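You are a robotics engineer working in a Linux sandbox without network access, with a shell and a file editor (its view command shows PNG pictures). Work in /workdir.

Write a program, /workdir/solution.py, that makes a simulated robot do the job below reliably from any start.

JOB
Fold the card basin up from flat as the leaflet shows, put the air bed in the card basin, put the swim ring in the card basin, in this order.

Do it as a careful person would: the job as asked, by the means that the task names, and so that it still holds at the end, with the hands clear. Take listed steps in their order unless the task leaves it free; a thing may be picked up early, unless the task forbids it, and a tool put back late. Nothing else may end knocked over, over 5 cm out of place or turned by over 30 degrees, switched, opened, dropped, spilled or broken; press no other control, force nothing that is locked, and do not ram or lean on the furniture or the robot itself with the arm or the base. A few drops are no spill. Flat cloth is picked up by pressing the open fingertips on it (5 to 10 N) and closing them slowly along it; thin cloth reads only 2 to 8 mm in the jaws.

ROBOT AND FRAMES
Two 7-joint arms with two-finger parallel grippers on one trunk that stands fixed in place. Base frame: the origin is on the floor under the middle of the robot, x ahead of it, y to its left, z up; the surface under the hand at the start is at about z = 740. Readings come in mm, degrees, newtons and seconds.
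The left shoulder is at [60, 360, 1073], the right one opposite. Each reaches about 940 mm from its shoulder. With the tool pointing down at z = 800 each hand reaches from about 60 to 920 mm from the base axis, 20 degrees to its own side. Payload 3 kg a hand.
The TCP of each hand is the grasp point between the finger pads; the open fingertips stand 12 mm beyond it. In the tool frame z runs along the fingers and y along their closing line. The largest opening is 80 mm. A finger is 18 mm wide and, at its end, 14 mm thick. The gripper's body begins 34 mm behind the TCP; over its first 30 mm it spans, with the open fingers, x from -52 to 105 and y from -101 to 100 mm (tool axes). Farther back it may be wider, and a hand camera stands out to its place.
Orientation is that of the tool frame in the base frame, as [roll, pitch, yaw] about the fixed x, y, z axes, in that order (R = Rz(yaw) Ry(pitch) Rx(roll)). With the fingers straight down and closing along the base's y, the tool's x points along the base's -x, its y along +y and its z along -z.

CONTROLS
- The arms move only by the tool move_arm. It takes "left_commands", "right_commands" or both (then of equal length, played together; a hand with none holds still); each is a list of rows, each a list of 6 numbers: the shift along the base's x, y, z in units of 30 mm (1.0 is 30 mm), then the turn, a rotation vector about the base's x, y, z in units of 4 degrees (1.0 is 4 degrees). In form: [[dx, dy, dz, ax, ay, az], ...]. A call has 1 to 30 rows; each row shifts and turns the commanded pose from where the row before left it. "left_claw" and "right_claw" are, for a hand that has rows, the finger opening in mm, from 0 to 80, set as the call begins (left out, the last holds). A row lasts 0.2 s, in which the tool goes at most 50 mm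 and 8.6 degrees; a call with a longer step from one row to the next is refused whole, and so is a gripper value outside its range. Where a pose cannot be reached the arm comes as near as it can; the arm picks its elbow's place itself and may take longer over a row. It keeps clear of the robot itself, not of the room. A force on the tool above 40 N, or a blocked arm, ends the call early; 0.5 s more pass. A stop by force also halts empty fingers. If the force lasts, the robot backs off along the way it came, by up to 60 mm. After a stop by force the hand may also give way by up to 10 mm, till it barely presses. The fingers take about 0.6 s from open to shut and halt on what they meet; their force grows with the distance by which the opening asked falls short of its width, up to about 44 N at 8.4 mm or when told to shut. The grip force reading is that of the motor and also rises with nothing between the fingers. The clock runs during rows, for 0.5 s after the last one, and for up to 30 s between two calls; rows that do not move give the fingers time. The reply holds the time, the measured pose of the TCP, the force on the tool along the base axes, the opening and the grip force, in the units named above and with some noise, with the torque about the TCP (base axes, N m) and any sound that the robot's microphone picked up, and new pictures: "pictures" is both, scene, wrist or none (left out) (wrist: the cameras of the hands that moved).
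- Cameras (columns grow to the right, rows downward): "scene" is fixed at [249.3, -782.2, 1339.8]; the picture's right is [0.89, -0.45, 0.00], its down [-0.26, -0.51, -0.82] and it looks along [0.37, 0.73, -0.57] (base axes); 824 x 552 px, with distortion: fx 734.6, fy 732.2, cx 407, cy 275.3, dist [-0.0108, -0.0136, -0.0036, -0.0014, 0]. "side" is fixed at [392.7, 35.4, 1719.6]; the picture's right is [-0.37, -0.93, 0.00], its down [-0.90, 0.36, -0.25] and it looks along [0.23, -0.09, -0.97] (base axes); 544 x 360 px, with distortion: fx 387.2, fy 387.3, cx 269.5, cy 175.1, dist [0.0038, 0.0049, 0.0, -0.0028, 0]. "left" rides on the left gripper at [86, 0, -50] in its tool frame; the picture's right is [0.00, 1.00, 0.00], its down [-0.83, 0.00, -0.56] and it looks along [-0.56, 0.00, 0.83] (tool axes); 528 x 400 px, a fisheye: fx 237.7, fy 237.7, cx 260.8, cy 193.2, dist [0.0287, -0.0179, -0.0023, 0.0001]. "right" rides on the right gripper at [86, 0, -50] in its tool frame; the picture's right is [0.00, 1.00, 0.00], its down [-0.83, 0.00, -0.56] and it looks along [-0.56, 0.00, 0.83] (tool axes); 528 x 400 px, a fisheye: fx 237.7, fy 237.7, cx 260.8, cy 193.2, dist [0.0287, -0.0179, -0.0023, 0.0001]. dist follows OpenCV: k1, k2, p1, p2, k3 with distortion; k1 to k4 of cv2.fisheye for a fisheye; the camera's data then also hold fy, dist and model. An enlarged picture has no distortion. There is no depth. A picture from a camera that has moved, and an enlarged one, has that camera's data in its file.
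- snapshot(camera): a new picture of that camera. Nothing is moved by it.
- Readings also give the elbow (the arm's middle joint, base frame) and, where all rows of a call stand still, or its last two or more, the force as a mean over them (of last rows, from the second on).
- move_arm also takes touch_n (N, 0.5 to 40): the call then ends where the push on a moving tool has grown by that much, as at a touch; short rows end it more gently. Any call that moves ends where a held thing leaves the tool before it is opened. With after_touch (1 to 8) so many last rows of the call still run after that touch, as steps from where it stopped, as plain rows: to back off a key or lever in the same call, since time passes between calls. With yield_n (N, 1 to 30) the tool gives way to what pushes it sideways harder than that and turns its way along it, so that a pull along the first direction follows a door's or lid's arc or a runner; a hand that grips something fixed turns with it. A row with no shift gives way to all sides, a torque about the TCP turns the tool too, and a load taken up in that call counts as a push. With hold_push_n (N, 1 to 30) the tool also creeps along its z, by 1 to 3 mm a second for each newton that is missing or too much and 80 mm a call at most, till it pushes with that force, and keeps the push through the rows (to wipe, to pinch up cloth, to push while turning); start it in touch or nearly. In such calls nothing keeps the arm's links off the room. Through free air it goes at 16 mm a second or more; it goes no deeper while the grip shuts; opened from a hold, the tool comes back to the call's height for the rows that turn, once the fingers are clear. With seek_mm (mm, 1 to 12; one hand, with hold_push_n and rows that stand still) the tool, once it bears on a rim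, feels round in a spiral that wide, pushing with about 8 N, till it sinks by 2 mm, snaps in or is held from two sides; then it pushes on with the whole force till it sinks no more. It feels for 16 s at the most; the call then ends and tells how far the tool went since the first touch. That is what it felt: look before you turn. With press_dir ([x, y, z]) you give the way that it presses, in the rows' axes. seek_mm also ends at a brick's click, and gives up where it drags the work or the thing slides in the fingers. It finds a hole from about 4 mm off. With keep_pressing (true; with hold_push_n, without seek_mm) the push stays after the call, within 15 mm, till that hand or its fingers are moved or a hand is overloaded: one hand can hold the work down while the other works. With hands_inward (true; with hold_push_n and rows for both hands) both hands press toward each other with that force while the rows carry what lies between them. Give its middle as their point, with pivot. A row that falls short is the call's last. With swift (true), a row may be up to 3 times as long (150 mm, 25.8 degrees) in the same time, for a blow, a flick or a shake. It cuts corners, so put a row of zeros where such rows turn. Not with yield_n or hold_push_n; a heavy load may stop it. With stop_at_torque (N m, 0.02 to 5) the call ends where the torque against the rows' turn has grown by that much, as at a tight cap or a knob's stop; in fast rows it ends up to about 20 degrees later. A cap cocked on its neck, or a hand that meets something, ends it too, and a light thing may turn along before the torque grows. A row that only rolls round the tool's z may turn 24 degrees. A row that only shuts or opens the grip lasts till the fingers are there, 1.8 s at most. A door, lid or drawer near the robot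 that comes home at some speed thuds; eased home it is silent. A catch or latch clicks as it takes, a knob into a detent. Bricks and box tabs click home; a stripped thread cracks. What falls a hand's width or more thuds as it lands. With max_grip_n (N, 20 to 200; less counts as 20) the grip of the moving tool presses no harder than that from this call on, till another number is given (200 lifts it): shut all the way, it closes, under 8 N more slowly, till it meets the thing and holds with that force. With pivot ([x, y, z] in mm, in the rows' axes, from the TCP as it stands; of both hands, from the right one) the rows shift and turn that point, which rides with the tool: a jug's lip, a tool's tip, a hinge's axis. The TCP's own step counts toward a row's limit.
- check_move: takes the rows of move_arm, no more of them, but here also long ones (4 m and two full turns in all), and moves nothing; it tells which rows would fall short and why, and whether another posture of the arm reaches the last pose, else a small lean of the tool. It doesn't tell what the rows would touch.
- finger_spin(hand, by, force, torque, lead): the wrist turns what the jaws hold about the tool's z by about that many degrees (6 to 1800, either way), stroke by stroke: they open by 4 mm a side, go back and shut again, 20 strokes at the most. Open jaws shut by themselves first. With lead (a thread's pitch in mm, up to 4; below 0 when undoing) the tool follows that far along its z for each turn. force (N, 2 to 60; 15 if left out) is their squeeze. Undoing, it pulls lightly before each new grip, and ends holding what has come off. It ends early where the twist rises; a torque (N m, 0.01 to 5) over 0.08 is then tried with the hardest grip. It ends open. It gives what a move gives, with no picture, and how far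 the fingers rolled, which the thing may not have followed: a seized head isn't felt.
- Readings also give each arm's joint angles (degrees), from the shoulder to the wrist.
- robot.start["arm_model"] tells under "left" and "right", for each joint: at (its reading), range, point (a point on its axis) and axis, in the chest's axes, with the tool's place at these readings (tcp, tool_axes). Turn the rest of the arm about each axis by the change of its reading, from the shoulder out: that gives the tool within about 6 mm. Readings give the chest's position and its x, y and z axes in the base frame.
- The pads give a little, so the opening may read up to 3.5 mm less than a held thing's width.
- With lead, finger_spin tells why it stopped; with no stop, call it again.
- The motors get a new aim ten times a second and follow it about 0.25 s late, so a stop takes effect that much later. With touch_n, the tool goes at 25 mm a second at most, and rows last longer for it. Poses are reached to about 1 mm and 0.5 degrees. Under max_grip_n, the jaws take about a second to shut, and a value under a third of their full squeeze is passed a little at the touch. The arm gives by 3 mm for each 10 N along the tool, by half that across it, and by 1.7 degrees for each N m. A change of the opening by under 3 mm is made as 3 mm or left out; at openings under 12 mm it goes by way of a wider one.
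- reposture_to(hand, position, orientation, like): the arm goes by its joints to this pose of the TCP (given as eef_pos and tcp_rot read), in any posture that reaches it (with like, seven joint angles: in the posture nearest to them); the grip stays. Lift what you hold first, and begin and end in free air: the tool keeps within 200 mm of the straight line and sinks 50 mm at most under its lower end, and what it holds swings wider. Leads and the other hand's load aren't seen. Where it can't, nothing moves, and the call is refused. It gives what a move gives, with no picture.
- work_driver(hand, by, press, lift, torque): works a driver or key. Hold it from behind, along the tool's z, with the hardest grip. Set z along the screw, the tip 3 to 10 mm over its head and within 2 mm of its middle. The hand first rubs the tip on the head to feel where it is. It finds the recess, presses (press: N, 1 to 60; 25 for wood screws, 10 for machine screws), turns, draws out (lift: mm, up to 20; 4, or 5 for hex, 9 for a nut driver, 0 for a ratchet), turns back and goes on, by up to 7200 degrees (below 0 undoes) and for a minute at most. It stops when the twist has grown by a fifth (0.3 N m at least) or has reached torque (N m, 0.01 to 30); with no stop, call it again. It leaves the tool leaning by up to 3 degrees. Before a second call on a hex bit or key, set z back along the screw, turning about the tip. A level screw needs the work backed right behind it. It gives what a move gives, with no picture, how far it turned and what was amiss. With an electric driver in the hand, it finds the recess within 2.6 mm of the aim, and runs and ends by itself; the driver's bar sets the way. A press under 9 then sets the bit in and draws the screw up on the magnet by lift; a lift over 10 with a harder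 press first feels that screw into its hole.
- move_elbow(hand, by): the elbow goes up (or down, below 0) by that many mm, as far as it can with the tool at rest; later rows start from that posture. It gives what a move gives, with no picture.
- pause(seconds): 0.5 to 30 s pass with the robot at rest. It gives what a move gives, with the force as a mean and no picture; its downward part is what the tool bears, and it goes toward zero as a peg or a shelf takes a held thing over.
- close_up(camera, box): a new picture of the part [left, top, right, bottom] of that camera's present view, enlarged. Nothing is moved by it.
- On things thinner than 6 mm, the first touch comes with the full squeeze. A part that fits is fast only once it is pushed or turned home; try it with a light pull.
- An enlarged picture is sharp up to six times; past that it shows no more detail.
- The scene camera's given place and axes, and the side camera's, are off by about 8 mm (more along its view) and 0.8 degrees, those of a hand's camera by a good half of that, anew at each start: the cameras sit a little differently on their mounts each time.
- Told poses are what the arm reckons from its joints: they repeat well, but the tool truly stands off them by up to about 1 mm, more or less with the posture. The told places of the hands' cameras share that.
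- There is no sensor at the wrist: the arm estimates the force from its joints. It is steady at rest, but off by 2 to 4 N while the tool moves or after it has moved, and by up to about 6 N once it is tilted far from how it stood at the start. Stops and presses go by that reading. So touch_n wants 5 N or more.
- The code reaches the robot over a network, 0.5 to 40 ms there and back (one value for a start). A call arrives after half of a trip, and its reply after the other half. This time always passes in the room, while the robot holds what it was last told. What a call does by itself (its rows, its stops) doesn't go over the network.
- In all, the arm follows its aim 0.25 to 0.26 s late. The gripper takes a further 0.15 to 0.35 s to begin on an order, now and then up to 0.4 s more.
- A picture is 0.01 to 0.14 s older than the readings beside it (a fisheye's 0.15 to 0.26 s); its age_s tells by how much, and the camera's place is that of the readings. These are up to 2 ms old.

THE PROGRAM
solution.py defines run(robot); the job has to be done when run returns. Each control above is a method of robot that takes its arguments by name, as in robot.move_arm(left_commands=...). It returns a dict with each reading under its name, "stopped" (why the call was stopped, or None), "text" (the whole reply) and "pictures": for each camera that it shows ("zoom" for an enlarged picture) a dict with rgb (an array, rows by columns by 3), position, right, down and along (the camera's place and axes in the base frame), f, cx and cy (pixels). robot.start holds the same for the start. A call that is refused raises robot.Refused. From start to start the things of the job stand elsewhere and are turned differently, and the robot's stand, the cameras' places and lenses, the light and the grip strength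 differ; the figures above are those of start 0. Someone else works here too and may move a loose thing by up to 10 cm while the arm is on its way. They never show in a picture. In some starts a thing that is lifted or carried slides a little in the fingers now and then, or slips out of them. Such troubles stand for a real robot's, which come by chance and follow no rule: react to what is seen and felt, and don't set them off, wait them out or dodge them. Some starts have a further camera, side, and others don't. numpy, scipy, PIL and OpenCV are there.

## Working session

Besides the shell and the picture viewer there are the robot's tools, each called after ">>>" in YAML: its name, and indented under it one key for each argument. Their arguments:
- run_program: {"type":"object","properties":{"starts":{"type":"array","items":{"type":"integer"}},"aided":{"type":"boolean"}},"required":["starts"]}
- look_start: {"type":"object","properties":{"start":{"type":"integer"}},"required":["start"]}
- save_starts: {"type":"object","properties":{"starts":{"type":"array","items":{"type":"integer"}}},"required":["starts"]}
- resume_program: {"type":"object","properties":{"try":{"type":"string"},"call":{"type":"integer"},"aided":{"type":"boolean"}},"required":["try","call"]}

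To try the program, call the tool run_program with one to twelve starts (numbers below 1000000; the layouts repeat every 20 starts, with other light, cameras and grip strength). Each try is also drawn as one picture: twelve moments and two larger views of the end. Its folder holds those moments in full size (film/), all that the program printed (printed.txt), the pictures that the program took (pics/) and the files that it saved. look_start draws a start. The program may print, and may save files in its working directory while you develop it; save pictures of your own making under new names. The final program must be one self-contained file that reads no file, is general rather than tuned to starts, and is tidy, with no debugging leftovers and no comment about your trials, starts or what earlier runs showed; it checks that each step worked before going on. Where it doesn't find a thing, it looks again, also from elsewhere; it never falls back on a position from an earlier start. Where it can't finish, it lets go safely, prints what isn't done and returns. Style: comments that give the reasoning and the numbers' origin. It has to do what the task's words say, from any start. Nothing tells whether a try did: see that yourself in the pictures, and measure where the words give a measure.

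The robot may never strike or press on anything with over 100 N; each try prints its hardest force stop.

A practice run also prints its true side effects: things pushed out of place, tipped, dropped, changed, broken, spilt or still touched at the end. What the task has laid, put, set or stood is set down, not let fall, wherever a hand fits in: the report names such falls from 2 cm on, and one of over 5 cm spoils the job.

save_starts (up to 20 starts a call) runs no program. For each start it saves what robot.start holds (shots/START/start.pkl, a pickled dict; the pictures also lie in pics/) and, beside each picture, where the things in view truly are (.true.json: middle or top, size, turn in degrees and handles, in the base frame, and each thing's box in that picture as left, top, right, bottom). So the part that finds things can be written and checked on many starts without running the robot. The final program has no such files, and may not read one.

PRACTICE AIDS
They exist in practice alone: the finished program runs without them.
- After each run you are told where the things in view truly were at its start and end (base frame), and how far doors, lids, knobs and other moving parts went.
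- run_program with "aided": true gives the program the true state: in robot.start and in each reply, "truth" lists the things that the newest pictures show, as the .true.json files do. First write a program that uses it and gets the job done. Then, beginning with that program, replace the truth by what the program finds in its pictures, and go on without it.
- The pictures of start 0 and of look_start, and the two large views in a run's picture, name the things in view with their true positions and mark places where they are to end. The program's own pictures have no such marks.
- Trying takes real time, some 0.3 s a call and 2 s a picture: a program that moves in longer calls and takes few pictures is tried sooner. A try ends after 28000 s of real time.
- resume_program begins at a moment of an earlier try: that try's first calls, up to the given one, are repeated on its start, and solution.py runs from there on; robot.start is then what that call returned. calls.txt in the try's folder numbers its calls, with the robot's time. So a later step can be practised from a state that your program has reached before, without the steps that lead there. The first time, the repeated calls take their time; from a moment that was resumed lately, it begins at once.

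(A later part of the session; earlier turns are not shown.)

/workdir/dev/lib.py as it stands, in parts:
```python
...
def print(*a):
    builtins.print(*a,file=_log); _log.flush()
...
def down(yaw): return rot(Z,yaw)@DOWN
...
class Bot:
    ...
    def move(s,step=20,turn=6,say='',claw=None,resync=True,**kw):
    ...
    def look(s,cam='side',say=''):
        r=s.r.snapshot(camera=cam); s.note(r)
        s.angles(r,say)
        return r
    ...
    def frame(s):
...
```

```bash
cd /workdir; wc dev/*.py; cat dev/steps.py
```

```text
   21    46   988 dev/cam.py
   32    91  1583 dev/kin.py
  109   414  5532 dev/lib.py
  307   808 17727 dev/steps.py
  469  1359 25830 total
from lib import *
class Crease:
    """origin O, outward e, hand yaw"""
    def __init__(s,O,e,yaw): s.O,s.e,s.yaw=O,e,yaw
    def d(s,th): t=np.radians(th); return np.cos(t)*s.e+np.sin(t)*Z
    def n(s,th): return s.d(th+90)
    def R(s,th): return rot(np.cross(s.e,Z),th-90)@down(s.yaw)
    def grip(s,th,r=34): return s.O+r*s.d(th),s.R(th)
    def pad(s,E,th,w,depth,over=0): return E+(w/2+over)*s.n(th)-(depth-12)*s.d(th),s.R(th)
def stay(b,h): return {h:[(b.cmd[h][0],None)]}
def hold(b,h,p,R,deep=5.5,claw=60):
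    tcp=p-12*R[:,2]+Z*(.5+9*abs(R[2,0]))
    b.move(**{h:[(tcp+70*Z,R),(tcp+5*Z,R)]},claw=claw,step=25,turn=8)
    b.move(**{h:[(tcp,R,3),(tcp-deep*Z,R,7)]},say='hold')
def long_wall(b,dwell=0,turn_to=None,rel=80):
    P,Q,yaw=b.frame(); V=-55
    C=Crease(P(-68.5,V,1),-Q[:,0],yaw+90); T=68
    E=lambda th: C.O+46.5*C.d(th)-C.n(th)
    s=C.pad(E(0),T,60,16,-4)
    b.move(right=[(b.cmd['right'][0]*[1,1,0]+[0,0,830],None),(s[0]+45*C.d(T),s[1])],claw=60,step=25,turn=8)
    hold(b,'left',P(0,40,2),rot(Q[:,0],-12)@down(yaw-90))
    H=stay(b,'left')
    b.move(right=[s,C.pad(E(0),T,60,16,0)+(2,)],**H,say='under')
    b.move(right=[C.pad(E(t),T,60,16+min(t,40)/10,1)+(1,) for t in range(4,69,4)],**H,say='lift')
    b.look()
    g=lambda off,n: (C.grip(T)[0]+off*C.n(T),C.R(T),n)
    b.move(right=[g(20,3)],**H)
    b.move(right=[g(20,3),g(10,3)],**H,claw={'right':42},say='narrow')
    b.move(right=[g(10,3),g(0,3)],**H,claw={'right':22},say='narrow')
    b.move(right=[g(0,4)],**H,claw={'right':0},say='grip')
    b.move(left=[(b.cmd['left'][0]+60*Z,None),(A([450,520,1000.]),down(-90))],step=25)
    b.look()
    b.move(right=[C.grip(t)+(1,) for t in range(T+6,123,6)],say='fold')
    b.look()
    for k in range(dwell): b.r.pause(seconds=30)
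    b.move(right=[C.grip(t)+(1,) for t in range(114,89,-6)])
    if turn_to is not None:
        c0=P(0,0,0); c1=A([turn_to[0],turn_to[1],740.])
        def at(t,up,th):
            a=yaw+(-180-yaw)*t; Qa=rot(Z,a)
            return Crease(c0+(c1-c0)*t+Qa@A([-68.5,V,1+up]),-Qa[:,0],a+90)
        b.move(right=[at(0,0,0).grip(75),at(0,30,0).grip(57)+(5,)],say='lift'); b.look()
        b.move(right=[at(t,30,0).grip(57)+(1,) for t in np.linspace(0,1,31)[1:]],say='turn'); b.look()
        C=at(1,0,0)
        b.move(right=[at(1,8,0).grip(65)+(3,),C.grip(70)+(3,)],say='down'); b.look()
    b.move(right=[C.grip(rel),C.grip(rel)+(3,)],say=f'relax'); print(b.last['right_torque']); 
    b.move(right=[C.grip(rel)+(3,)],claw=50)
    b.move(right=[C.grip(rel,110)]); b.look()
SGN={'left':1,'right':-1}; OTHER={'left':'right','right':'left'}
def posture(b,h,p,R,sw):
    q,e=kin.ik(h,p,R,sw,A([-30,40,50,130,-60*(sw>10),40,-10.]))
    print('   like',h,I(q),round(e,1))
    b.last=b.r.reposture_to(hand=h,position=list(p),orientation=list(Rot.from_matrix(R).as_euler('xyz',degrees=True)),like=[float(v) for v in q]); b.cmd[h]=(p,R)
def ready(b,h,sw=50,yaw=None):
    p=A([480,SGN[h]*220,900.]); R=down(-90*SGN[h] if yaw is None else yaw)
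    b.move(**{h:[(A([*b.cmd[h][0][:2],max(850,b.cmd[h][0][2])]),None),(p,R)]},step=35,turn=8)
    posture(b,h,p,R,sw)
def part_at(b,p,word):
    c=[t for n,t in b.parts.items() if n.endswith(word) and 'now' in t]
    return min(c,key=lambda t:np.linalg.norm(A(t['centre'])-p))['now']
def wall_angle(b,P,side):
    c=[t for n,t in b.parts.items() if n.endswith(('front wall','back wall'))]
    return min(c,key=lambda t:np.linalg.norm(A(t['centre'])-P(80*side,0,20)))['now']
def grip_wall(b,h,v):
    P,Q,yaw=b.frame(); psi=wall_angle(b,P,-1)
    C=Crease(P(-68.5,v,1),-Q[:,0],yaw-90*SGN[h])
    b.move(**{h:[C.grip(psi,130),C.grip(psi)]},claw=36,step=25,turn=8)
    b.move(**{h:[C.grip(psi)+(4,)]},claw=0,say='grip wall')
    return C,psi
def ear_pose(P,Q,side,eps,phi,psi=76,w=30,chi0=40):
    C=Crease(P(side*68.5,eps*98,1),side*Q[:,0],0); d,n,ev=C.d(psi),C.n(psi),eps*Q[:,1]
    e=lambda a: np.cos(np.radians(a))*ev+np.sin(np.radians(a))*n
    chi=chi0+phi*(90-chi0)/90; m=e(chi-90)
    p=C.O+38*e(phi)+1.5*e(phi-90)-(w/2+14)*e(chi)+9*m
    low=p[2]-(w/2+14)*abs(e(chi)[2])-9*abs(m[2])
    return p+d*((745-low)/d[2]+12),np.stack([m,np.cross(-d,m),-d],1)
def ear(b,h,side,w=30,last=45,fine=False):
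    P,Q,yaw=b.frame(); eps=SGN[h]; o=OTHER[h]; H=stay(b,o)
    at=lambda phi: ear_pose(P,Q,side,eps,phi,psi=80)
    p,R=at(0); p=p+side*Q[:,0]*(46*np.cos(np.radians(wall_angle(b,P,side)))-3)
    up=lambda p,R: (A([p[0],p[1],815]),down(split(h,R)[1]))
    b.move(**{h:[up(p,R),(p,R)]},**H,claw={h:w},step=20,turn=8,say='down')
    p,R=at(90); ev=eps*Q[:,1]
    way=[at(0)+(2,)]+[at(a)+(1,) for a in np.arange(7.5,91,7.5)]+[(p-last*ev,R,8)]
    if fine:
        for i in range(0,len(way),4): b.move(**{h:way[i:i+4]},**H,say='ear'); b.look()
    else: b.move(**{h:way},**H,say='ear'); b.look()
    b.move(**{h:[(p+15*ev,R,8),up(p+15*ev,R)]},**H,say='back'); b.look()
def hold_floor(b,o,hv=70):
    P,Q,yaw=b.frame(); hold(b,o,P(0,SGN[o]*hv,2),down(yaw-90*SGN[o]),deep=5,claw=76)
class End:
    def __init__(s,P,Q,yaw,eps): s.P,s.Q,s.yaw,s.eps=P,Q,yaw,eps
    def at(s,b,z,lam,k=0):
        # fingertip point k along the closing line (outward +) at (b,z)
        l=np.radians(lam); d=A([np.sin(l),np.cos(l)]); c=A([np.cos(l),-np.sin(l)])
        T=A([b,z])+12*d-k*c
        return s.P(0,s.eps*(101+T[0]),T[1]),rot(s.Q[:,0],-s.eps*lam)@down(s.yaw)
def e2(a): return A([np.cos(np.radians(a)),np.sin(np.radians(a))])
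def flap_point(tilt,t1,dr,r):
    return A([-202,0])+202*e2(tilt)+e2(tilt+90)+47*e2(tilt+t1)+5*e2(tilt+(t1+dr)/2)+r*e2(tilt+dr)
def end_wall(b,h,fine=True,err=0,errz=0,dwell=6,W=50,TILT=10):
    P,Q,yaw=b.frame(); eps=SGN[h]; o=OTHER[h]; E=End(lambda u,v,z:P(u,v+eps*err,z+errz),Q,yaw,eps)
    C,psi=grip_wall(b,o,-eps*65); piv=P(0,-eps*101,0); p0,R0=C.grip(psi)
    def tl(a): S=rot(Q[:,0],eps*a); return piv+S@(p0-piv),S@R0
    def pad(tilt,t1,dr,lam,depth=16,gap=1): return E.at(*(flap_point(tilt,t1,dr,45.6)-depth*e2(90-lam)+gap*e2(-lam)),lam,W/2)
    def grip(t1,dr,r=25): return E.at(*flap_point(0,t1,dr,r),90-dr)
    def go(say,**kw):
        if o not in kw: kw.update(stay(b,o))
        b.move(**kw,say=say)
        if fine: b.look()
    b.move(**{o:[tl(a)+(1,) for a in np.linspace(0,TILT,7)[1:]]},say='tilt'); b.look()
    go('under',**{h:[pad(TILT,0,0,35,-40,5),pad(TILT,0,0,35,16,5),pad(TILT,0,0,35)+(2,)]},claw={h:W},step=20,turn=8)
    T=[(7,7,13,35),(4,15,30,33),(0,30,48,28)]
    go('lower',**{o:[tl(t[0])+(3,) for t in T],h:[pad(*t)+(3,) for t in T]+[grip(50,65)+(3,)]})
    go('grip',**{h:[b.cmd[h]+(1,)]},claw={h:0})
    go('h1',**{h:[grip(60,75)+(2,),grip(70,88)+(2,)]})
    go('fold',**{h:[grip(t1,dr)+(2,) for t1,dr in((60,92),(50,96),(40,100),(30,105),(20,110),(10,115))]})
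    if dwell: b.r.pause(seconds=dwell)
    go('relax',**{h:[grip(20,100)+(3,),grip(28,88)+(3,)]})
    go('release',**{h:[b.cmd[h]+(3,)]},claw={h:40})
    go('away',**{h:[grip(28,88,60),E.at(70,85,20,-34),E.at(65,64,35,-34)]})
    for bb,z in((35,67),(10,67),(-10,65)): go(f'in {bb}',**{h:[E.at(bb,z,35,-34)+(4,)]})
    go('O',**{h:[E.at(12,32,33,20)+(4,)]})
    go('lean',**{h:[E.at(13,30,17,20)+(4,)]})
    go('upright',**{h:[E.at(17,27,0,20)+(4,)]})
    go('24',**{h:[b.cmd[h]+(1,)]},claw={h:24})
    go('down',**{h:[E.at(-2.5,9,0)+(5,)]})
    go('shut',**{h:[b.cmd[h]+(1,)]},claw={h:0}); print(b.last[h+'_grip_force'])
    go('open',**{h:[b.cmd[h]+(3,)]},claw={h:30,o:30})
    b.move(**{k:[(b.cmd[k][0]-70*b.cmd[k][1][:,2],None)] for k in (h,o)})

def long_wall(b,turn_to=None,slide_to=None,top=160,rest=82,dwell=0,err=0):
    P,Q,yaw=b.frame(); V=-55; W=76
    C=Crease(P(-68.5+err,V,1),-Q[:,0],yaw+90); T=68
    E=lambda th,r=46.5: C.O+r*C.d(th)-C.n(th)
    T0=45; s=C.pad(E(0),T0,W,18,-2); far=C.pad(E(0),T0,W,18,-5)
    b.move(right=[(far[0]+100*Z+30*C.d(T0),s[1]),(far[0]+50*C.d(T0),s[1])],claw=W,step=25,turn=8,say='over')
    hold(b,'left',P(18,55,2),down(yaw-90),deep=5,claw=46)
    H=stay(b,'left')
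    b.move(right=[far,s+(2,)],**H,say='under')
    up=lambda t: C.pad(E(t),np.interp(t,[20,T],[T0,T]),W,np.interp(t,[0,40],[18,20]))+(1,)
    b.move(right=[up(t) for t in range(0,25,4)],**H,say='rise'); b.look()
    b.move(right=[up(t) for t in range(28,69,4)],**H,say='lift')
    b.look()
    arc=lambda t: C.pad(E(t,np.interp(t,[68,110],[26.5,32])),T,W,0)
    b.move(right=[arc(t)+(1,) for t in np.linspace(T,top,20)[1:]],**H,say='sweep'); b.look()
    if dwell: b.r.pause(seconds=dwell)
    b.move(right=[arc(t)+(1,) for t in np.linspace(top,rest,9)[1:]]+[(C.grip(rest)[0]+12*C.n(rest),C.R(rest),4)],**H,say='back'); b.look()
    b.move(right=[C.grip(rest)+(3,)],**H,claw={'right':40})
    b.move(right=[C.grip(rest)+(1,)],**H,claw={'right':0},say='grip')
    b.move(left=[(b.cmd['left'][0]+70*Z,None),(A([450,520 if turn_to is not None else 260,1000.]),down(-90))],step=25)
    b.look()
    c0=P(0,0,0)
    if turn_to is not None:
        c1=A([turn_to[0],turn_to[1],740.])
        def at(t,up):
            a=yaw+(-180-yaw)*t; Qa=rot(Z,a)
            return Crease(c0+(c1-c0)*t+Qa@A([-68.5,V,1+up]),-Qa[:,0],a+90)
        b.move(right=[at(0,30).grip(rest-12)+(5,)],say='lift'); b.look()
        b.move(right=[at(t,30).grip(rest-12)+(1,) for t in np.linspace(0,1,31)[1:]],say='turn'); b.look()
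        C=at(1,0)
        b.move(right=[at(1,8).grip(rest-5)+(3,),C.grip(rest)+(3,)],say='down'); b.look()
    if slide_to is not None:
        C.O=C.O+A([slide_to[0],slide_to[1],740.])-c0
        b.move(right=[C.grip(rest),C.grip(rest)+(2,)],step=8,say='slide')
    b.move(right=[C.grip(rest)+(3,)],claw=50)
    b.move(right=[C.grip(rest,110)]); b.look()

def end_wall(b,h,fine=True,err=0,errz=0,W=50,TILT=10,UP=88):
    P,Q,yaw=b.frame(); eps=SGN[h]; o=OTHER[h]; E=End(lambda u,v,z:P(u,v+eps*err,z+errz),Q,yaw,eps)
    C,psi=grip_wall(b,o,-eps*65); piv=P(0,-eps*101,0)
    def tl(a,psi): p0,R0=C.grip(psi); S=rot(Q[:,0],eps*a); return piv+S@(p0-piv),S@R0
    def pad(tilt,t1,dr,lam,depth=16,gap=1): return E.at(*(flap_point(tilt,t1,dr,45.6)-depth*e2(90-lam)+gap*e2(-lam)),lam,W/2)
    def go(say,**kw):
        if o not in kw: kw.update(stay(b,o))
        b.move(**kw,say=say)
        if fine: b.look()
    b.move(**{o:[tl(a,psi)+(1,) for a in np.linspace(0,TILT,7)[1:]]},say='tilt'); b.look()
    go('under',**{h:[pad(TILT,0,0,35,-40,5),pad(TILT,0,0,35,16,5),pad(TILT,0,0,35)+(2,)]},claw={h:W},step=20,turn=8)
    T=[(7,7,13,35),(4,15,30,33),(0,30,48,28)]
    go('lower',**{o:[tl(t[0],psi)+(3,) for t in T]+[tl(0,UP)+(4,)],h:[pad(*t)+(3,) for t in T]+[pad(0,45,62,25)+(4,)]})
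    # outer pad pushes the flap upright
    go('up',**{h:[E.at(25,60,20,W/2)+(4,),E.at(8,66,15,W/2)+(4,)]})
    go('stop',**{h:[E.at(-5,66,15,W/2)+(4,)]})
    go('over',**{h:[E.at(-15,62,15,W/2)+(4,)]})
    go('over',**{h:[E.at(-25,54,15,W/2)+(4,)]})
    go('over',**{h:[E.at(-30,44,15,W/2)+(4,)]})
    go('over',**{h:[E.at(-30,30,5,W/2)+(4,)]})
    go('over',**{h:[E.at(-27,20,0,W/2)+(4,)]})
    go('back',**{h:[E.at(-30,60,0,W/2)+(4,),E.at(10,100,0,W/2)+(4,)]})

def wall_crease(b,h,side,v):
    P,Q,yaw=b.frame(); return Crease(P(side*68.5,v,1),side*Q[:,0],yaw-90*SGN[h])
RG=39.5
def scoop(b,park,err=0):
    P,Q,yaw=b.frame(); V=-55; W=80; T0=60; T=68
    C=Crease(P(-68.5+err,V,1),-Q[:,0],yaw+90)
    E=lambda th,r=46.5: C.O+r*C.d(th)-C.n(th)
    first=C.pad(E(0),T0,W,22); s=(first[0]-5*Z,first[1]); far=(s[0]-1.5*C.n(T0),s[1])
    top=far[0]+34*C.d(T0)
    b.move(right=[(top+90*Z,s[1]),(top+10*Z,s[1])],claw=W,step=25,turn=8,say='over')
    hold(b,'left',P(0,55,2),down(yaw-90),deep=5,claw=76)
    H=stay(b,'left')
    b.move(right=[(top,s[1]),far+(4,),s+(1,)],**H,say='under')
    up=lambda t: C.pad(E(t),np.interp(t,[40,T],[T0,T]),W,np.interp(t,[0,15,30,60],[22,20.3,19.5,18.5]))+(1,)
    b.move(right=[first+(2,)]+[up(t) for t in range(4,25,4)],**H,say='rise'); b.look()
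    b.move(right=[up(t) for t in range(28,69,4)],**H,say='lift'); b.look()
    for w in (60,40,20,0):
        b.move(right=[(C.grip(T,RG)[0]+max(0,w/2-1)*C.n(T),C.R(T),2)],**H,claw={'right':w},say=f'narrow {w}')
    b.look()
    b.move(left=[(b.cmd['left'][0]+60*Z,None),(A(park,float),down(-90))],step=25)
    b.move(right=[C.grip(t,RG)+(1,) for t in range(T+6,123,6)],say='fold'); b.look()
    b.move(right=[C.grip(t,RG)+(1,) for t in range(114,77,-6)])
    return C,P(0,0,0),yaw,V
def turn_round(b,C,c0,yaw,V,to):
    c1=A([to[0],to[1],740.])
    def at(t,up):
        a=yaw+(-180-yaw)*t; Qa=rot(Z,a)
        return Crease(c0+(c1-c0)*t+Qa@A([-68.5,V,1+up]),-Qa[:,0],a+90)
    b.move(right=[at(0,0).grip(72,RG),at(0,33).grip(52,RG)+(5,)],say='lift')
    b.move(right=[at(t,33).grip(52,RG)+(1,) for t in np.linspace(0,1,31)[1:]],say='turn'); b.look()
    C=at(1,0)
    b.move(right=[at(1,8).grip(62,RG)+(3,),at(1,2).grip(68,RG)+(3,)],say='down')
    b.move(right=[at(1,2).grip(68,RG)+(3,)],claw=40)
    b.move(right=[C.grip(68,110)]); b.look()
def sweep(b,h,side,top=150,W=30,r=38,dwell=5):
    C=wall_crease(b,h,side,58*SGN[h]); H=stay(b,OTHER[h])
    at=lambda t: C.pad(C.O+r*C.d(t)-C.n(t),90,W,0)
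    start=C.pad(C.O+46.5*C.d(55)-C.n(55),90,W,9,-2)
    b.move(**{h:[(start[0]+40*Z,start[1]),start]},**H,claw={h:W},say='by')
    b.move(**{h:[at(90)+(6,)]+[at(t)+(1,) for t in np.linspace(90,top,15)[1:]]+[at(top)+(2,)]},**H,say='sweep'); b.look(); b.r.pause(seconds=dwell)
    b.move(**{h:[at(t)+(1,) for t in np.linspace(top,90,8)[1:]]+[C.grip(85,45)+(3,)]},**H,say='back'); b.look()
    return C

def take_wall(b,h,side,psi,v=62):
    P,Q,yaw=b.frame(); now=wall_angle(b,P,side)
    C=wall_crease(b,h,side,v*SGN[h]); p,R=C.grip(now,75)
    z=max(b.cmd[h][0][2],p[2])
    b.move(**{h:[(A([*b.cmd[h][0][:2],z]),None),(p,R),C.grip(now)]},claw=30,step=25,turn=8)
    b.move(**{h:[C.grip(now)+(1,)]},claw=0)
    b.move(**{h:[C.grip(psi)+(3,)]},say='take wall')
    return C
def let_go(b,h):
    p,R=b.cmd[h]
    b.move(**{h:[(p,R,3),(p-45*R[:,2],R)]},claw=30)
def ear(b,h,side,w=30,last=45,psi=80):
    P,Q,yaw=b.frame(); eps=SGN[h]; o=OTHER[h]; H=stay(b,o)
    at=lambda phi: ear_pose(P,Q,side,eps,phi,psi=psi)
    p,R=at(0); p=p+side*Q[:,0]*12
    up=lambda p,R: (A([p[0],p[1],815]),down(split(h,R)[1]))
    b.move(**{h:[up(p,R),(p,R)]},**H,claw={h:w},step=20,turn=8,say='down')
    p,R=at(90); ev=eps*Q[:,1]
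    way=[at(0)+(3,)]+[at(a)+(1,) for a in np.arange(7.5,91,7.5)]+[(p-last*ev,R,8)]
    b.move(**{h:way},**H,say='ear'); b.look()
    b.move(**{h:[(p+15*ev,R,8),up(p+15*ev,R)]},**H,say='back'); b.look()

def end_wall(b,h,fine=True,err=0,errz=0,W=50,TILT=10,UP=88):
    P,Q,yaw=b.frame(); eps=SGN[h]; o=OTHER[h]; E=End(lambda u,v,z:P(u,v+eps*err,z+errz),Q,yaw,eps)
    C=take_wall(b,o,-1,80,65); psi=80; piv=P(0,-eps*101,0)
    def tl(a,psi): p0,R0=C.grip(psi); S=rot(Q[:,0],eps*a); return piv+S@(p0-piv),S@R0
    def pad(tilt,t1,dr,lam,depth=16,gap=1): return E.at(*(flap_point(tilt,t1,dr,45.6)-depth*e2(90-lam)+gap*e2(-lam)),lam,W/2)
    def go(say,**kw):
        if o not in kw: kw.update(stay(b,o))
        b.move(**kw,say=say)
        if fine: b.look()
    b.move(**{o:[tl(a,psi)+(1,) for a in np.linspace(0,TILT,7)[1:]]},say='tilt'); b.look()
    go('under',**{h:[pad(TILT,0,0,35,-40,5),pad(TILT,0,0,35,16,5),pad(TILT,0,0,35)+(2,)]},claw={h:W},step=20,turn=8)
    T=[(7,7,13,35),(4,15,30,33),(0,30,48,28)]
    go('lower',**{o:[tl(t[0],psi)+(3,) for t in T]+[tl(0,UP)+(4,)],h:[pad(*t)+(3,) for t in T]+[pad(0,45,62,25)+(4,)]})
    go('up',**{h:[E.at(25,60,20,W/2)+(4,),E.at(8,66,15,W/2)+(4,)]})
    go('stop',**{h:[E.at(-5,68,15,W/2)+(4,)]})
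    go('over',**{h:[E.at(-20,65,15,W/2)+(4,)]})
    go('over',**{h:[E.at(-32,56,12,W/2)+(4,)]})
    go('over',**{h:[E.at(-38,46,5,W/2)+(4,)]})
    go('over',**{h:[E.at(-38,36,0,W/2)+(4,)]})
    go('over',**{h:[E.at(-36,26,0,W/2)+(4,)]})
    go('back',**{h:[E.at(-36,50,0,W/2)+(4,),E.at(-20,70,10,W/2)+(4,),E.at(10,90,15,W/2)+(4,),E.at(50,100,15,W/2)+(4,)]})

def end_wall(b,h,fine=True,err=0,errz=0,W=36,TILT=10,UP=88):
    P,Q,yaw=b.frame(); eps=SGN[h]; o=OTHER[h]; E=End(lambda u,v,z:P(u,v+eps*err,z+errz),Q,yaw,eps)
    C=take_wall(b,o,-1,84,74); psi=84; piv=P(0,-eps*101,0)
    def tl(a,psi): p0,R0=C.grip(psi); S=rot(Q[:,0],eps*a); return piv+S@(p0-piv),S@R0
    def pad(tilt,t1,dr,lam,depth=16,gap=1): return E.at(*(flap_point(tilt,t1,dr,45.6)-depth*e2(90-lam)+gap*e2(-lam)),lam,W/2)
    def go(say,**kw):
        if o not in kw: kw.update(stay(b,o))
        b.move(**kw,say=say)
        if fine: b.look()
    b.move(**{o:[tl(a,psi)+(1,) for a in np.linspace(0,TILT,7)[1:]]},say='tilt'); b.look()
    go('under',**{h:[pad(TILT,0,0,35,-40,5),pad(TILT,0,0,35,16,5),pad(TILT,0,0,35)+(2,)]},claw={h:W},step=20,turn=8)
    T=[(7,7,13,35),(4,15,30,33),(0,30,48,28)]
    go('lower',**{o:[tl(t[0],psi)+(3,) for t in T]+[tl(0,UP)+(4,)],h:[pad(*t)+(3,) for t in T]+[pad(0,45,62,25)+(4,)]})
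    O=lambda bb,z,lam,n=3: E.at(bb,z,lam,W/2)+(n,)
    arc=lambda a,r: A([0,48])+r*e2(a)+e2(a-90)
    go('up',**{h:[O(28,76,20,4),O(8,82,15),O(*arc(100,34),15)]})
    go('over',**{h:[O(*arc(a,34),15,2) for a in (115,130,145,160)]})
    go('over',**{h:[O(*arc(a,34),10,2) for a in (170,178)]})
    go('back',**{h:[O(-30,70,15),O(0,90,15),O(40,100,15),E.at(45,100,15,-W/2-12),E.at(45,76,15,-W/2-12)]})
    B=lambda bb,z,lam,n=3: E.at(bb,z,lam,-W/2-12)+(n,)
    go('in',**{h:[B(20,76,15),B(-1,79,15),B(*arc(137,38),15,4)]})
    go('in',**{h:[B(*arc(a,38),l,2) for a,l in((150,12),(165,8),(180,4))]})
    J=lambda bb,z,n=3: E.at(bb,z,0,-W/2)+(n,)
    go('down',**{h:[J(-25,40),J(-23,30)]})
    go('down',**{h:[J(-21.5,20),J(-20.5,10)]})
    for w in (26,16,8): go(f'w{w}',**{h:[b.cmd[h]+(1,)]},claw={h:w})
    go('shut',**{h:[b.cmd[h]+(1,)]},claw={h:0}); print(b.last[h+'_grip_force'])
    go('open',**{h:[b.cmd[h]+(3,)]},claw={h:30,o:30})
    b.move(**{k:[(b.cmd[k][0]-70*b.cmd[k][1][:,2],None)] for k in (h,o)})
```

```bash
cd /workdir; cat solution.py; cat dev/kin.py dev/cam.py
```

```text
import sys; sys.path.insert(0,'/workdir/dev')
from steps import *
def run(robot):
    b=Bot(robot)
    try: go(b)
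    except Abort: b.look('scene','ABORT')
def go(b):
    print(b.last['text'])
    b.look('side'); h='left'
    def m(say,**k):
        try: b.move(say=say,**k)
        except Abort: pass
        print(b.last['left_grip_force'],b.last['left_gripper_width']); b.look()
    m('still',left=[b.cmd[h]+(2,)])
    m('shut',left=[b.cmd[h]+(1,)],claw=0)
    m('push',left=[(b.cmd[h][0]-3*Z,None,3)])
    m('open',left=[b.cmd[h]+(3,)],claw=30)
    m('up',left=[(b.cmd[h][0]+70*Z,None)])
    let_go(b,'right'); b.look(); b.r.pause(seconds=10); b.look('left')
    b.r.close_up(camera='left',box=[100,50,430,330])
import numpy as np, pickle
from scipy.spatial.transform import Rotation as Rot
from scipy.optimize import least_squares
A=np.array
M=pickle.load(open('/workdir/shots/11/start.pkl','rb'))['arm_model']
def fk(h,q):
    m=M[h]; R=np.eye(3); t=A([0,0,1073.]); P=[];X=[]
    for p,a,d in zip(A(m['point']),A(m['axis']),A(q)-m['at']):
        P.append(R@p+t); X.append(R@a)
        S=Rot.from_rotvec(a/np.linalg.norm(a)*np.radians(d)).as_matrix()
        t=t+R@(p-S@p); R=R@S
    return R@A(m['tcp'])+t,R@A(m['tool_axes']).T,A(P),A(X)
def swivel(h,q):
    _,_,P,_=fk(h,q); u=P[4]-P[0]; u/=np.linalg.norm(u); e=P[3]-P[0]; e-=u*(e@u)
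    up=A([0,0,1.])-u*u[2]; up/=np.linalg.norm(up); left=np.cross(up,u)
    return np.degrees(np.arctan2(e@left,e@up))*(1 if h=='left' else -1)
def ik(h,p,R,sw,q0=None):
    m=M[h]; lo,hi=A(m['range']).T
    def f(q):
        t,S,_,_=fk(h,q)
        return np.r_[t-p,3*Rot.from_matrix(S@R.T).as_rotvec(degrees=True),.5*(swivel(h,q)-sw)]
    r=least_squares(f,np.clip(m['at'] if q0 is None else q0,lo+1,hi-1),bounds=(lo,hi))
    return r.x,np.abs(r.fun[:6]).max()
if __name__=='__main__':
    np.set_printoptions(precision=0,suppress=True,linewidth=200)
    D=lambda y: Rot.from_euler('z',y,degrees=True).as_matrix()@np.diag([-1.,1,-1])
    for h,s in(('left',1),('right',-1)):
        for p in ([470,260*s,900],[449,82*s,754],[350,100*s,754]):
            for sw in (-20,0,20,35,50):
                q,e=ik(h,A(p,float),D(-90*s),sw); t,S,P,X=fk(h,q)
                print(h,p,sw,q,round(e,1),'elbow',P[3],'plate',P[5]-110*X[5])
        if h=='left': print()
import numpy as np, cv2
def project(pic, pts):
    d=np.asarray(pts,float)-pic['position']
    x,y,z=d@pic['right'],d@pic['down'],d@pic['along']
    k=pic.get('dist'); f=pic['f']; fy=pic.get('fy',f)
    if pic.get('model')=='fisheye':
        r=np.hypot(x,y)+1e-9; t=np.arctan2(r,z); t2=t*t
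        td=t*(1+t2*(k[0]+t2*(k[1]+t2*(k[2]+t2*k[3]))))
        u,v=x/r*td,y/r*td; ok=t<1.15
    else:
        ok=z>1; z=np.where(ok,z,1); u,v=x/z,y/z
        if k is not None:
            r2=u*u+v*v; ok&=r2<1.2; g=1+r2*(k[0]+r2*(k[1]+r2*k[4]))
            u,v=u*g+2*k[2]*u*v+k[3]*(r2+2*u*u), v*g+k[2]*(r2+2*v*v)+2*k[3]*u*v
    return np.stack([pic['cx']+f*u,pic['cy']+fy*v],-1),ok
def topview(pic,x0,x1,y0,y1,mm=2,z=741):
    xs=np.arange(x1,x0,-mm); ys=np.arange(y1,y0,-mm)
    X,Y=np.meshgrid(xs,ys,indexing='ij')
    uv,ok=project(pic,np.stack([X,Y,np.full(X.shape,float(z))],-1))
    uv[~ok]=-100
    return cv2.remap(pic['rgb'],uv[...,0].astype('f4'),uv[...,1].astype('f4'),cv2.INTER_LINEAR)
```

View /workdir/start0/pics/000_scene.png

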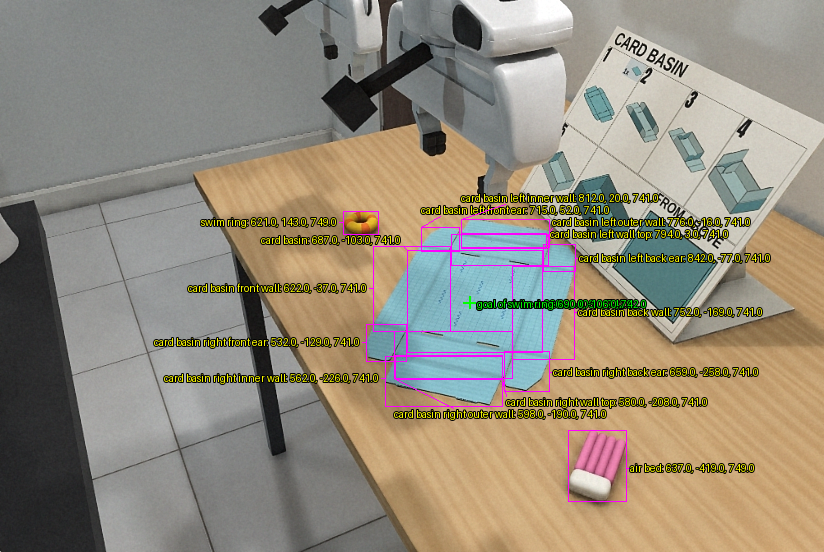

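```bash
cd /workdir; cat runs/054_start11/log.txt | cut -c1-250 | tail -30; cat runs/054_start11/printed.txt | tail; ls runs/054_start11/ runs/054_start11/pics; tail -5 runs/054_start11/calls.txt; python3 -c "
import json,glob
d=json.load(open(glob.glob('shots/0/pics/*side*.true.json')[0]))
for t in (d if isinstance(d,list) else d['things']): print({k:v for k,v in t.items() if k!='box'})
" | cut -c1-330
```

```text
right_contact_force: [-1.0, 1.0, -1.6]
right_mean force: [-0.39, 3.21, -1.53]
right_torque: [-0.14, -0.28, 0.1]
right_gripper_width: 1.8
right_grip_force: 33.6
right_joint angles: [-29.7, 48.8, 63.8, 144.6, -83.6, 43.7, 12.3]
right_elbow: [324.1, -426.0, 1254.0]
left joints allow a turn about the tool's z of: [290.0, -30.0]
right joints allow a turn about the tool's z of: [110.0, -220.0]
chest position: [0.2, -0.0, 1072.9]
chest axes: [[1.0, 0.0, 0.0], [0.0, 1.0, 0.0], [0.0, 0.0, 1.0]]
stopped in row 1 (left hand): the held thing left the tool; the commanded pose is now the measured one
      [410.0, 18.0, 741.0] yaw 91.0 tilt 0 bw=88 fw=86 lbe=78 lfe=77 liw=0 low=1 lwt=1 rbe=90 rfe=90 riw=104 row=90 rwt=74
[299.3] still l: p(409,116,762) e(0,0,0) F(1,-1,0) w8 s69(141,-94,65) 
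2.8 7.5
      [410.0, 18.0, 741.0] yaw 91.0 tilt 0 bw=88 fw=86 lbe=78 lfe=77 liw=0 low=1 lwt=1 rbe=90 rfe=90 riw=104 row=90 rwt=74
[300.2] shut l: p(409,116,762) e(0,0,0) F(2,-1,-1) w6 s69(141,-94,65) 
34.3 6.4
      [410.0, 18.0, 741.0] yaw 91.0 tilt 0 bw=88 fw=86 lbe=78 lfe=77 liw=0 low=1 lwt=1 rbe=90 rfe=90 riw=105 row=90 rwt=75
[301.4] push l: p(409,116,762) e(0,0,3) F(0,0,7) w6 s69(141,-94,65) 
33.9 6.4
      [410.0, 18.0, 741.0] yaw 91.0 tilt 0 bw=88 fw=86 lbe=78 lfe=77 liw=0 low=1 lwt=1 rbe=90 rfe=90 riw=105 row=90 rwt=75
[303.4] open l: p(409,116,762) e(0,0,3) F(1,-1,0) w30 s69(141,-94,65) 
0.1 30.4
      [410.0, 18.0, 741.0] yaw 90.0 tilt 0 bw=88 fw=86 lbe=78 lfe=77 liw=0 low=1 lwt=1 rbe=90 rfe=90 riw=105 row=90 rwt=74
[304.8] up l: p(408,117,829) e(0,1,0) F(-1,-1,-1) w30 s69(144,-85,68) 
0.0 30.4
      [410.0, 18.0, 741.0] yaw 90.0 tilt 0 bw=88 fw=86 lbe=78 lfe=77 liw=0 low=1 lwt=1 rbe=90 rfe=90 riw=105 row=90 rwt=74
      [410.0, 18.0, 741.0] yaw 90.0 tilt 0 bw=88 fw=86 lbe=78 lfe=77 liw=0 low=1 lwt=1 rbe=90 rfe=90 riw=105 row=90 rwt=74
      [410.0, 18.0, 741.0] yaw 90.0 tilt 0 bw=88 fw=86 lbe=78 lfe=77 liw=0 low=1 lwt=1 rbe=90 rfe=90 riw=105 row=90 rwt=74
runs/054_start11/:
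calls.txt
film
film.png
log.txt
pics
printed.txt
solution.py

runs/054_start11/pics:
207_side.json
207_side.png
209_side.json
209_side.png
211_side.json
211_side.png
213_side.json
213_side.png
215_side.json
215_side.png
217_side.json
217_side.png
219_side.json
219_side.png
222_left.json
222_left.png
223_zoom.json
223_zoom.png
179 307.0 s move_arm
180 307.0 s snapshot
181 317.6 s pause
182 317.6 s snapshot
183 317.6 s close_up
{'name': 'card basin', 'centre': [687.0, -103.0, 741.0], 'size': [201.0, 137.0, 2.0], 'yaw': -135.0, 'tilt': 0, 'foot_top_z': [740.0, 742.0]}
{'name': 'air bed', 'centre': [637.0, -419.0, 749.0], 'size': [40.0, 82.0, 18.0], 'yaw': 126.0, 'tilt': 0, 'foot_top_z': [740.0, 758.0]}
{'name': 'card basin', 'top': [690.0, -106.0, 742.0], 'size': [162.0, 111.0], 'yaw': -135.0}
{'name': 'swim ring', 'centre': [621.0, 143.0, 749.0], 'size': [54.0, 54.0, 18.0], 'yaw': -82.0, 'tilt': 0, 'foot_top_z': [740.0, 758.0]}
{'name': 'card basin left front ear', 'centre': [715.0, 52.0, 741.0], 'handles': [[736.0, 67.0, 741.0]], 'moves': 'turns', 'axis': [0.7, -0.71, 0.0], 'pivot': [692.0, 32.0, 741.0], 'now': 0.0, 'shut_open': [90.0, 0.0]}
{'name': 'card basin front wall', 'centre': [622.0, -37.0, 741.0], 'moves': 'turns', 'axis': [0.71, 0.7, 0.0], 'pivot': [639.0, -54.0, 741.0], 'now': 0.0, 'shut_open': [90.0, 0.0]}
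{'name': 'card basin right inner wall', 'centre': [562.0, -226.0, 741.0], 'handles': [[551.0, -237.0, 741.0]], 'moves': 'turns', 'axis': [-0.7, 0.71, 0.0], 'pivot': [578.0, -210.0, 741.0], 'now': 0.0, 'shut_open': [90.0, 0.0]}
{'name': 'card basin left wall top', 'centre': [794.0, 3.0, 741.0], 'moves': 'turns', 'axis': [0.7, -0.71, 0.0], 'pivot': [792.0, 1.0, 741.0], 'now': 0.0, 'shut_open': [90.0, 0.0]}
{'name': 'card basin left outer wall', 'centre': [776.0, -16.0, 741.0], 'moves': 'turns', 'axis': [0.7, -0.71, 0.0], 'pivot': [759.0, -32.0, 741.0], 'now': 0.0, 'shut_open': [90.0, 0.0]}
{'name': 'card basin left inner wall', 'centre': [812.0, 20.0, 741.0], 'handles': [[823.0, 31.0, 741.0]], 'moves': 'turns', 'axis': [0.7, -0.71, 0.0], 'pivot': [796.0, 4.0, 741.0], 'now': 0.0, 'shut_open': [90.0, 0.0]}
{'name': 'card basin right wall top', 'centre': [580.0, -208.0, 741.0], 'moves': 'turns', 'axis': [-0.7, 0.71, 0.0], 'pivot': [582.0, -207.0, 741.0], 'now': 0.0, 'shut_open': [90.0, 0.0]}
{'name': 'card basin right back ear', 'centre': [659.0, -258.0, 741.0], 'handles': [[637.0, -273.0, 741.0]], 'moves': 'turns', 'axis': [-0.7, 0.71, 0.0], 'pivot': [682.0, -238.0, 741.0], 'now': 0.0, 'shut_open': [90.0, 0.0]}
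{'name': 'card basin right outer wall', 'centre': [598.0, -190.0, 741.0], 'moves': 'turns', 'axis': [-0.7, 0.71, 0.0], 'pivot': [615.0, -174.0, 741.0], 'now': 0.0, 'shut_open': [90.0, 0.0]}
{'name': 'card basin right front ear', 'centre': [532.0, -129.0, 741.0], 'handles': [[516.0, -150.0, 741.0]], 'moves': 'turns', 'axis': [-0.7, 0.71, 0.0], 'pivot': [552.0, -106.0, 741.0], 'now': 0.0, 'shut_open': [90.0, 0.0]}
{'name': 'card basin left back ear', 'centre': [842.0, -77.0, 741.0], 'handles': [[858.0, -56.0, 741.0]], 'moves': 'turns', 'axis': [0.7, -0.71, 0.0], 'pivot': [822.0, -100.0, 741.0], 'now': 0.0, 'shut_open': [90.0, 0.0]}
{'name': 'card basin back wall', 'centre': [752.0, -169.0, 741.0], 'moves': 'turns', 'axis': [-0.71, -0.7, 0.0], 'pivot': [735.0, -152.0, 741.0], 'now': -0.0, 'shut_open': [90.0, 0.0]}
```

```bash
cd /workdir; cat > solution.py <<'E'
import sys; sys.path.insert(0,'/workdir/dev')
from steps import *
def run(robot):
    b=Bot(robot)
    try: go(b)
    except Abort: b.look('scene','ABORT')
def go(b):
    b.look('side'); h='left'
    def m(say,**k):
        try: b.move(say=say,**k)
        except Abort: pass
        r=b.look()
        print([ (t['name'][11:],t['now']) for t in r['truth'] if 'now' in t and 'right' in t['name']])
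    P,Q,yaw=b.frame()
    p=P(0,98.5,49+12)
    m('over',left=[(p+30*Z,down(yaw))],claw=0)
    m('near',left=[(p+4*Z,None)])
    for d in (0,2,4,6,8): m(f'press {d}',left=[(p-d*Z,None,3)])
    m('up',left=[(p+50*Z,None)])
    b.look('left')
    b.r.close_up(camera='left',box=[100,50,430,330])
E
cat runs/054_start11/calls.txt | tail -3; python3 - <<'P'
import json
d=json.load(open('/workdir/runs/054_start11/pics/222_left.json')); print(d)
P
```

```text
181 317.6 s pause
182 317.6 s snapshot
183 317.6 s close_up
{'position': [325.0, 115.3, 875.5], 'right': [-0.0058, 1.0, -0.0011], 'down': [0.8279, 0.0054, 0.5609], 'along': [0.5609, 0.0023, -0.8279], 'f': 237.7, 'cx': 260.8, 'cy': 193.2, 'fy': 237.7, 'dist': [0.0287, -0.0179, -0.0023, 0.0001], 'model': 'fisheye', 'age_s': 0.238}
```

>>> resume_program:
  try: "runs/054_start11"
  call: 181
  aided: true

```text
start 11: the program ran to its end; ended at 327 s after 19 calls; force stops 0; side effects: none; picture: runs/055_start11/film.png
truly, at the start (base frame, mm): card basin middle [484.0, 42.0, 741.0], turned -94.0 degrees; air bed middle [462.0, -224.0, 749.0], turned -39.0 degrees; card basin top [488.0, 42.0, 742.0], turned -94.0 degrees; swim ring middle [461.0, 389.0, 749.0], turned -113.0 degrees; card basin right back ear middle [566.0, -92.0, 741.0], turned to 0.0 degrees (shut 90.0, open 0.0); card basin leaflet middle [730.0, 42.0, 873.0], turned -107.0 degrees; card basin right inner wall middle [473.0, -133.0, 741.0], turned to 0.0 degrees (shut 90.0, open 0.0); card basin right wall top middle [474.0, -108.0, 741.0], turned to 0.0 degrees (shut 90.0, open 0.0); card basin right outer wall middle [476.0, -82.0, 741.0], turned to 0.0 degrees (shut 90.0, open 0.0); card basin left inner wall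 middle [496.0, 218.0, 741.0], turned to 0.0 degrees (shut 90.0, open 0.0); card basin left wall top middle [494.0, 192.0, 741.0], turned to 0.0 degrees (shut 90.0, open 0.0); card basin back wall middle [576.0, 36.0, 741.0], turned to -0.0 degrees (shut 90.0, open 0.0); card basin left outer wall middle [493.0, 167.0, 741.0], turned to 0.0 degrees (shut 90.0, open 0.0); card basin left back ear middle [583.0, 165.0, 741.0], turned to 0.0 degrees (shut 90.0, open 0.0); card basin left front ear middle [403.0, 177.0, 741.0], turned to 0.0 degrees (shut 90.0, open 0.0); card basin right front ear middle [385.0, -80.0, 741.0], turned to 0.0 degrees (shut 90.0, open 0.0)
truly, at the end (base frame, mm): card basin middle [410.0, 18.0, 741.0], turned 90.0 degrees; air bed middle [462.0, -226.0, 749.0], turned -39.0 degrees; card basin top [406.0, 18.0, 742.0], turned 90.0 degrees; swim ring middle [461.0, 389.0, 749.0], turned -113.0 degrees; card basin right wall top middle [409.0, 116.0, 789.0], turned to 73.7 degrees (shut 90.0, open 0.0); card basin left back ear middle [371.0, -87.0, 764.0], turned to 78.4 degrees (shut 90.0, open 0.0); card basin right inner wall middle [409.0, 113.0, 766.0], turned to 104.5 degrees (shut 90.0, open 0.0); card basin right outer wall middle [409.0, 119.0, 765.0], turned to 89.5 degrees (shut 90.0, open 0.0); card basin back wall middle [341.0, 17.0, 765.0], turned to 87.9 degrees (shut 90.0, open 0.0); card basin right front ear middle [449.0, 117.0, 765.0], turned to 89.6 degrees (shut 90.0, open 0.0); card basin right back ear middle [370.0, 116.0, 764.0], turned to 89.6 degrees (shut 90.0, open 0.0); card basin left outer wall middle [411.0, -107.0, 741.0], turned to 0.9 degrees (shut 90.0, open 0.0); card basin left front ear middle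 [451.0, -87.0, 765.0], turned to 76.8 degrees (shut 90.0, open 0.0); card basin left wall top middle [411.0, -133.0, 742.0], turned to 0.8 degrees (shut 90.0, open 0.0); card basin left inner wall middle [411.0, -158.0, 743.0], turned to 0.4 degrees (shut 90.0, open 0.0); card basin front wall middle [480.0, 18.0, 765.0], turned to 86.0 degrees (shut 90.0, open 0.0)
truly, parts that move: card basin right back ear turns from 90 (shut) to 0 (open) degrees: 0 at the start, 0 to 90.1 on the way, 89.6 at the end; card basin right inner wall turns from 90 (shut) to 0 (open) degrees: 0 at the start, 0 to 105.3 on the way, 104.5 at the end; card basin right wall top turns from 90 (shut) to 0 (open) degrees: 0 at the start, 0 to 75.3 on the way, 73.7 at the end; card basin right outer wall turns from 90 (shut) to 0 (open) degrees: 0 at the start, 0 to 90.6 on the way, 89.5 at the end; card basin left inner wall turns from 90 (shut) to 0 (open) degrees: 0 at the start, 0 to 0.4 on the way, 0.4 at the end; card basin left wall top turns from 90 (shut) to 0 (open) degrees: 0 at the start, 0 to 0.8 on the way, 0.8 at the end; card basin back wall turns from 90 (shut) to 0 (open) degrees: -0 at the start, -0 to 88 on the way, 87.9 at the end; card basin left outer wall turns from 90 (shut) to 0 (open) degrees: 0 at the start, 0 to 1 on the way, 0.9 at the end
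```

```bash
cd /workdir; NOS=1 ./pl 300; ./v2 left zoom
```

```text
  [410, 18, 741] yaw 90 bw=88 fw=86 lbe=78 lfe=77 rbe=90 riw=105 row=90 rwt=74
[318.9] over l: p(410,116,831) F(0,0,0) w0 
  [410, 18, 741] yaw 90 bw=88 fw=86 lbe=78 lfe=77 rbe=90 riw=105 row=90 rwt=74
[('right wall top', 73.5), ('right inner wall', 104.9), ('right outer wall', 89.5), ('right back ear', 89.6)]
[319.9] near l: p(410,116,805) F(0,0,0) w0 
  [410, 18, 741] yaw 90 bw=88 fw=86 lbe=78 lfe=77 rbe=90 riw=105 row=90 rwt=74
[('right wall top', 73.5), ('right inner wall', 104.9), ('right outer wall', 89.5), ('right back ear', 89.6)]
[321] press 0 l: p(410,117,802) e(0,1,2) F(0,0,3) w0 
  [410, 18, 741] yaw 90 bw=88 fw=86 lbe=78 lfe=77 rbe=90 riw=105 row=90 rwt=74
[('right wall top', 73.6), ('right inner wall', 104.9), ('right outer wall', 89.6), ('right back ear', 89.6)]
[322.2] press 2 l: p(410,117,802) e(0,0,3) F(0,2,9) w0 
  [410, 18, 741] yaw 90 bw=88 fw=86 lbe=78 lfe=77 rbe=90 riw=105 row=90 rwt=74
[('right wall top', 73.8), ('right inner wall', 104.6), ('right outer wall', 89.7), ('right back ear', 89.6)]
[323.4] press 4 l: p(410,116,802) e(0,0,5) F(-1,2,14) w0 
  [410, 18, 741] yaw 90 bw=88 fw=86 lbe=78 lfe=77 rbe=90 riw=105 row=90 rwt=73
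[('right wall top', 73.3), ('right inner wall', 105.1), ('right outer wall', 90.3), ('right back ear', 89.8)]
[324.6] press 6 l: p(410,116,802) e(0,0,7) F(-2,4,20) w0 
  [410, 18, 741] yaw 90 bw=88 fw=86 lbe=78 lfe=77 rbe=90 riw=105 row=91 rwt=73
[('right wall top', 73.0), ('right inner wall', 105.2), ('right outer wall', 90.6), ('right back ear', 90.1)]
[325.7] press 8 l: p(410,116,802) e(0,-1,9) F(-2,6,26) w0 
  [410, 18, 741] yaw 90 bw=88 fw=86 lbe=78 lfe=77 rbe=90 riw=105 row=91 rwt=73
[('right wall top', 73.1), ('right inner wall', 105.1), ('right outer wall', 90.6), ('right back ear', 90.1)]
[326.9] up l: p(410,116,851) F(1,-1,0) w0 
  [410, 18, 741] yaw 90 bw=88 fw=86 lbe=78 lfe=77 rbe=90 riw=104 row=90 rwt=74
[('right wall top', 73.7), ('right inner wall', 104.5), ('right outer wall', 89.5), ('right back ear', 89.6)]
  [410, 18, 741] yaw 90 bw=88 fw=86 lbe=78 lfe=77 rbe=90 riw=104 row=90 rwt=74
```

View /workdir/tmp/v.png

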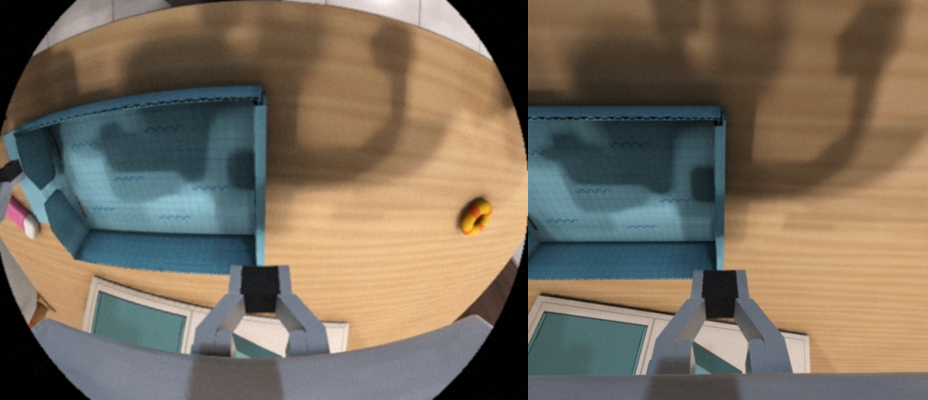

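```bash
cd /workdir; grep -il "click\|sound\|heard" runs/*/log.txt runs/*/printed.txt | head; cat > solution.py <<'E'
import sys; sys.path.insert(0,'/workdir/dev')
from steps import *
def run(robot):
    b=Bot(robot)
    try: go(b)
    except Abort: b.look('scene','ABORT')
def go(b):
    b.look('side'); h='left'
    def m(say,**k):
        try: b.move(say=say,**k)
        except Abort: pass
        r=b.r.snapshot(camera='side')
        print('   ',[ (t['name'][17:],t['now']) for t in sorted(r['truth'],key=lambda t:t['name']) if 'now' in t and 'right' in t['name'] and 'wall' in t['name']], b.last['left_eef_pos'],b.last['left_gripper_width'])
    P,Q,yaw=b.frame()
    p=P(0,98.5,12)
    m('over',left=[(p+70*Z,down(yaw))],claw=24)
    m('near',left=[(p+10*Z,None)],step=10)
    for d in (6,4,2,0): m(f'press {d}',left=[(p+d*Z,None,3)])
    for w in (14,9,0): m(f'w{w}',left=[b.cmd[h]+(1,)],claw=w)
    m('open',left=[b.cmd[h]+(3,)],claw=24)
    m('up',left=[(p+80*Z,None)])
    b.look('left')
E

```

```text
(no output)
```

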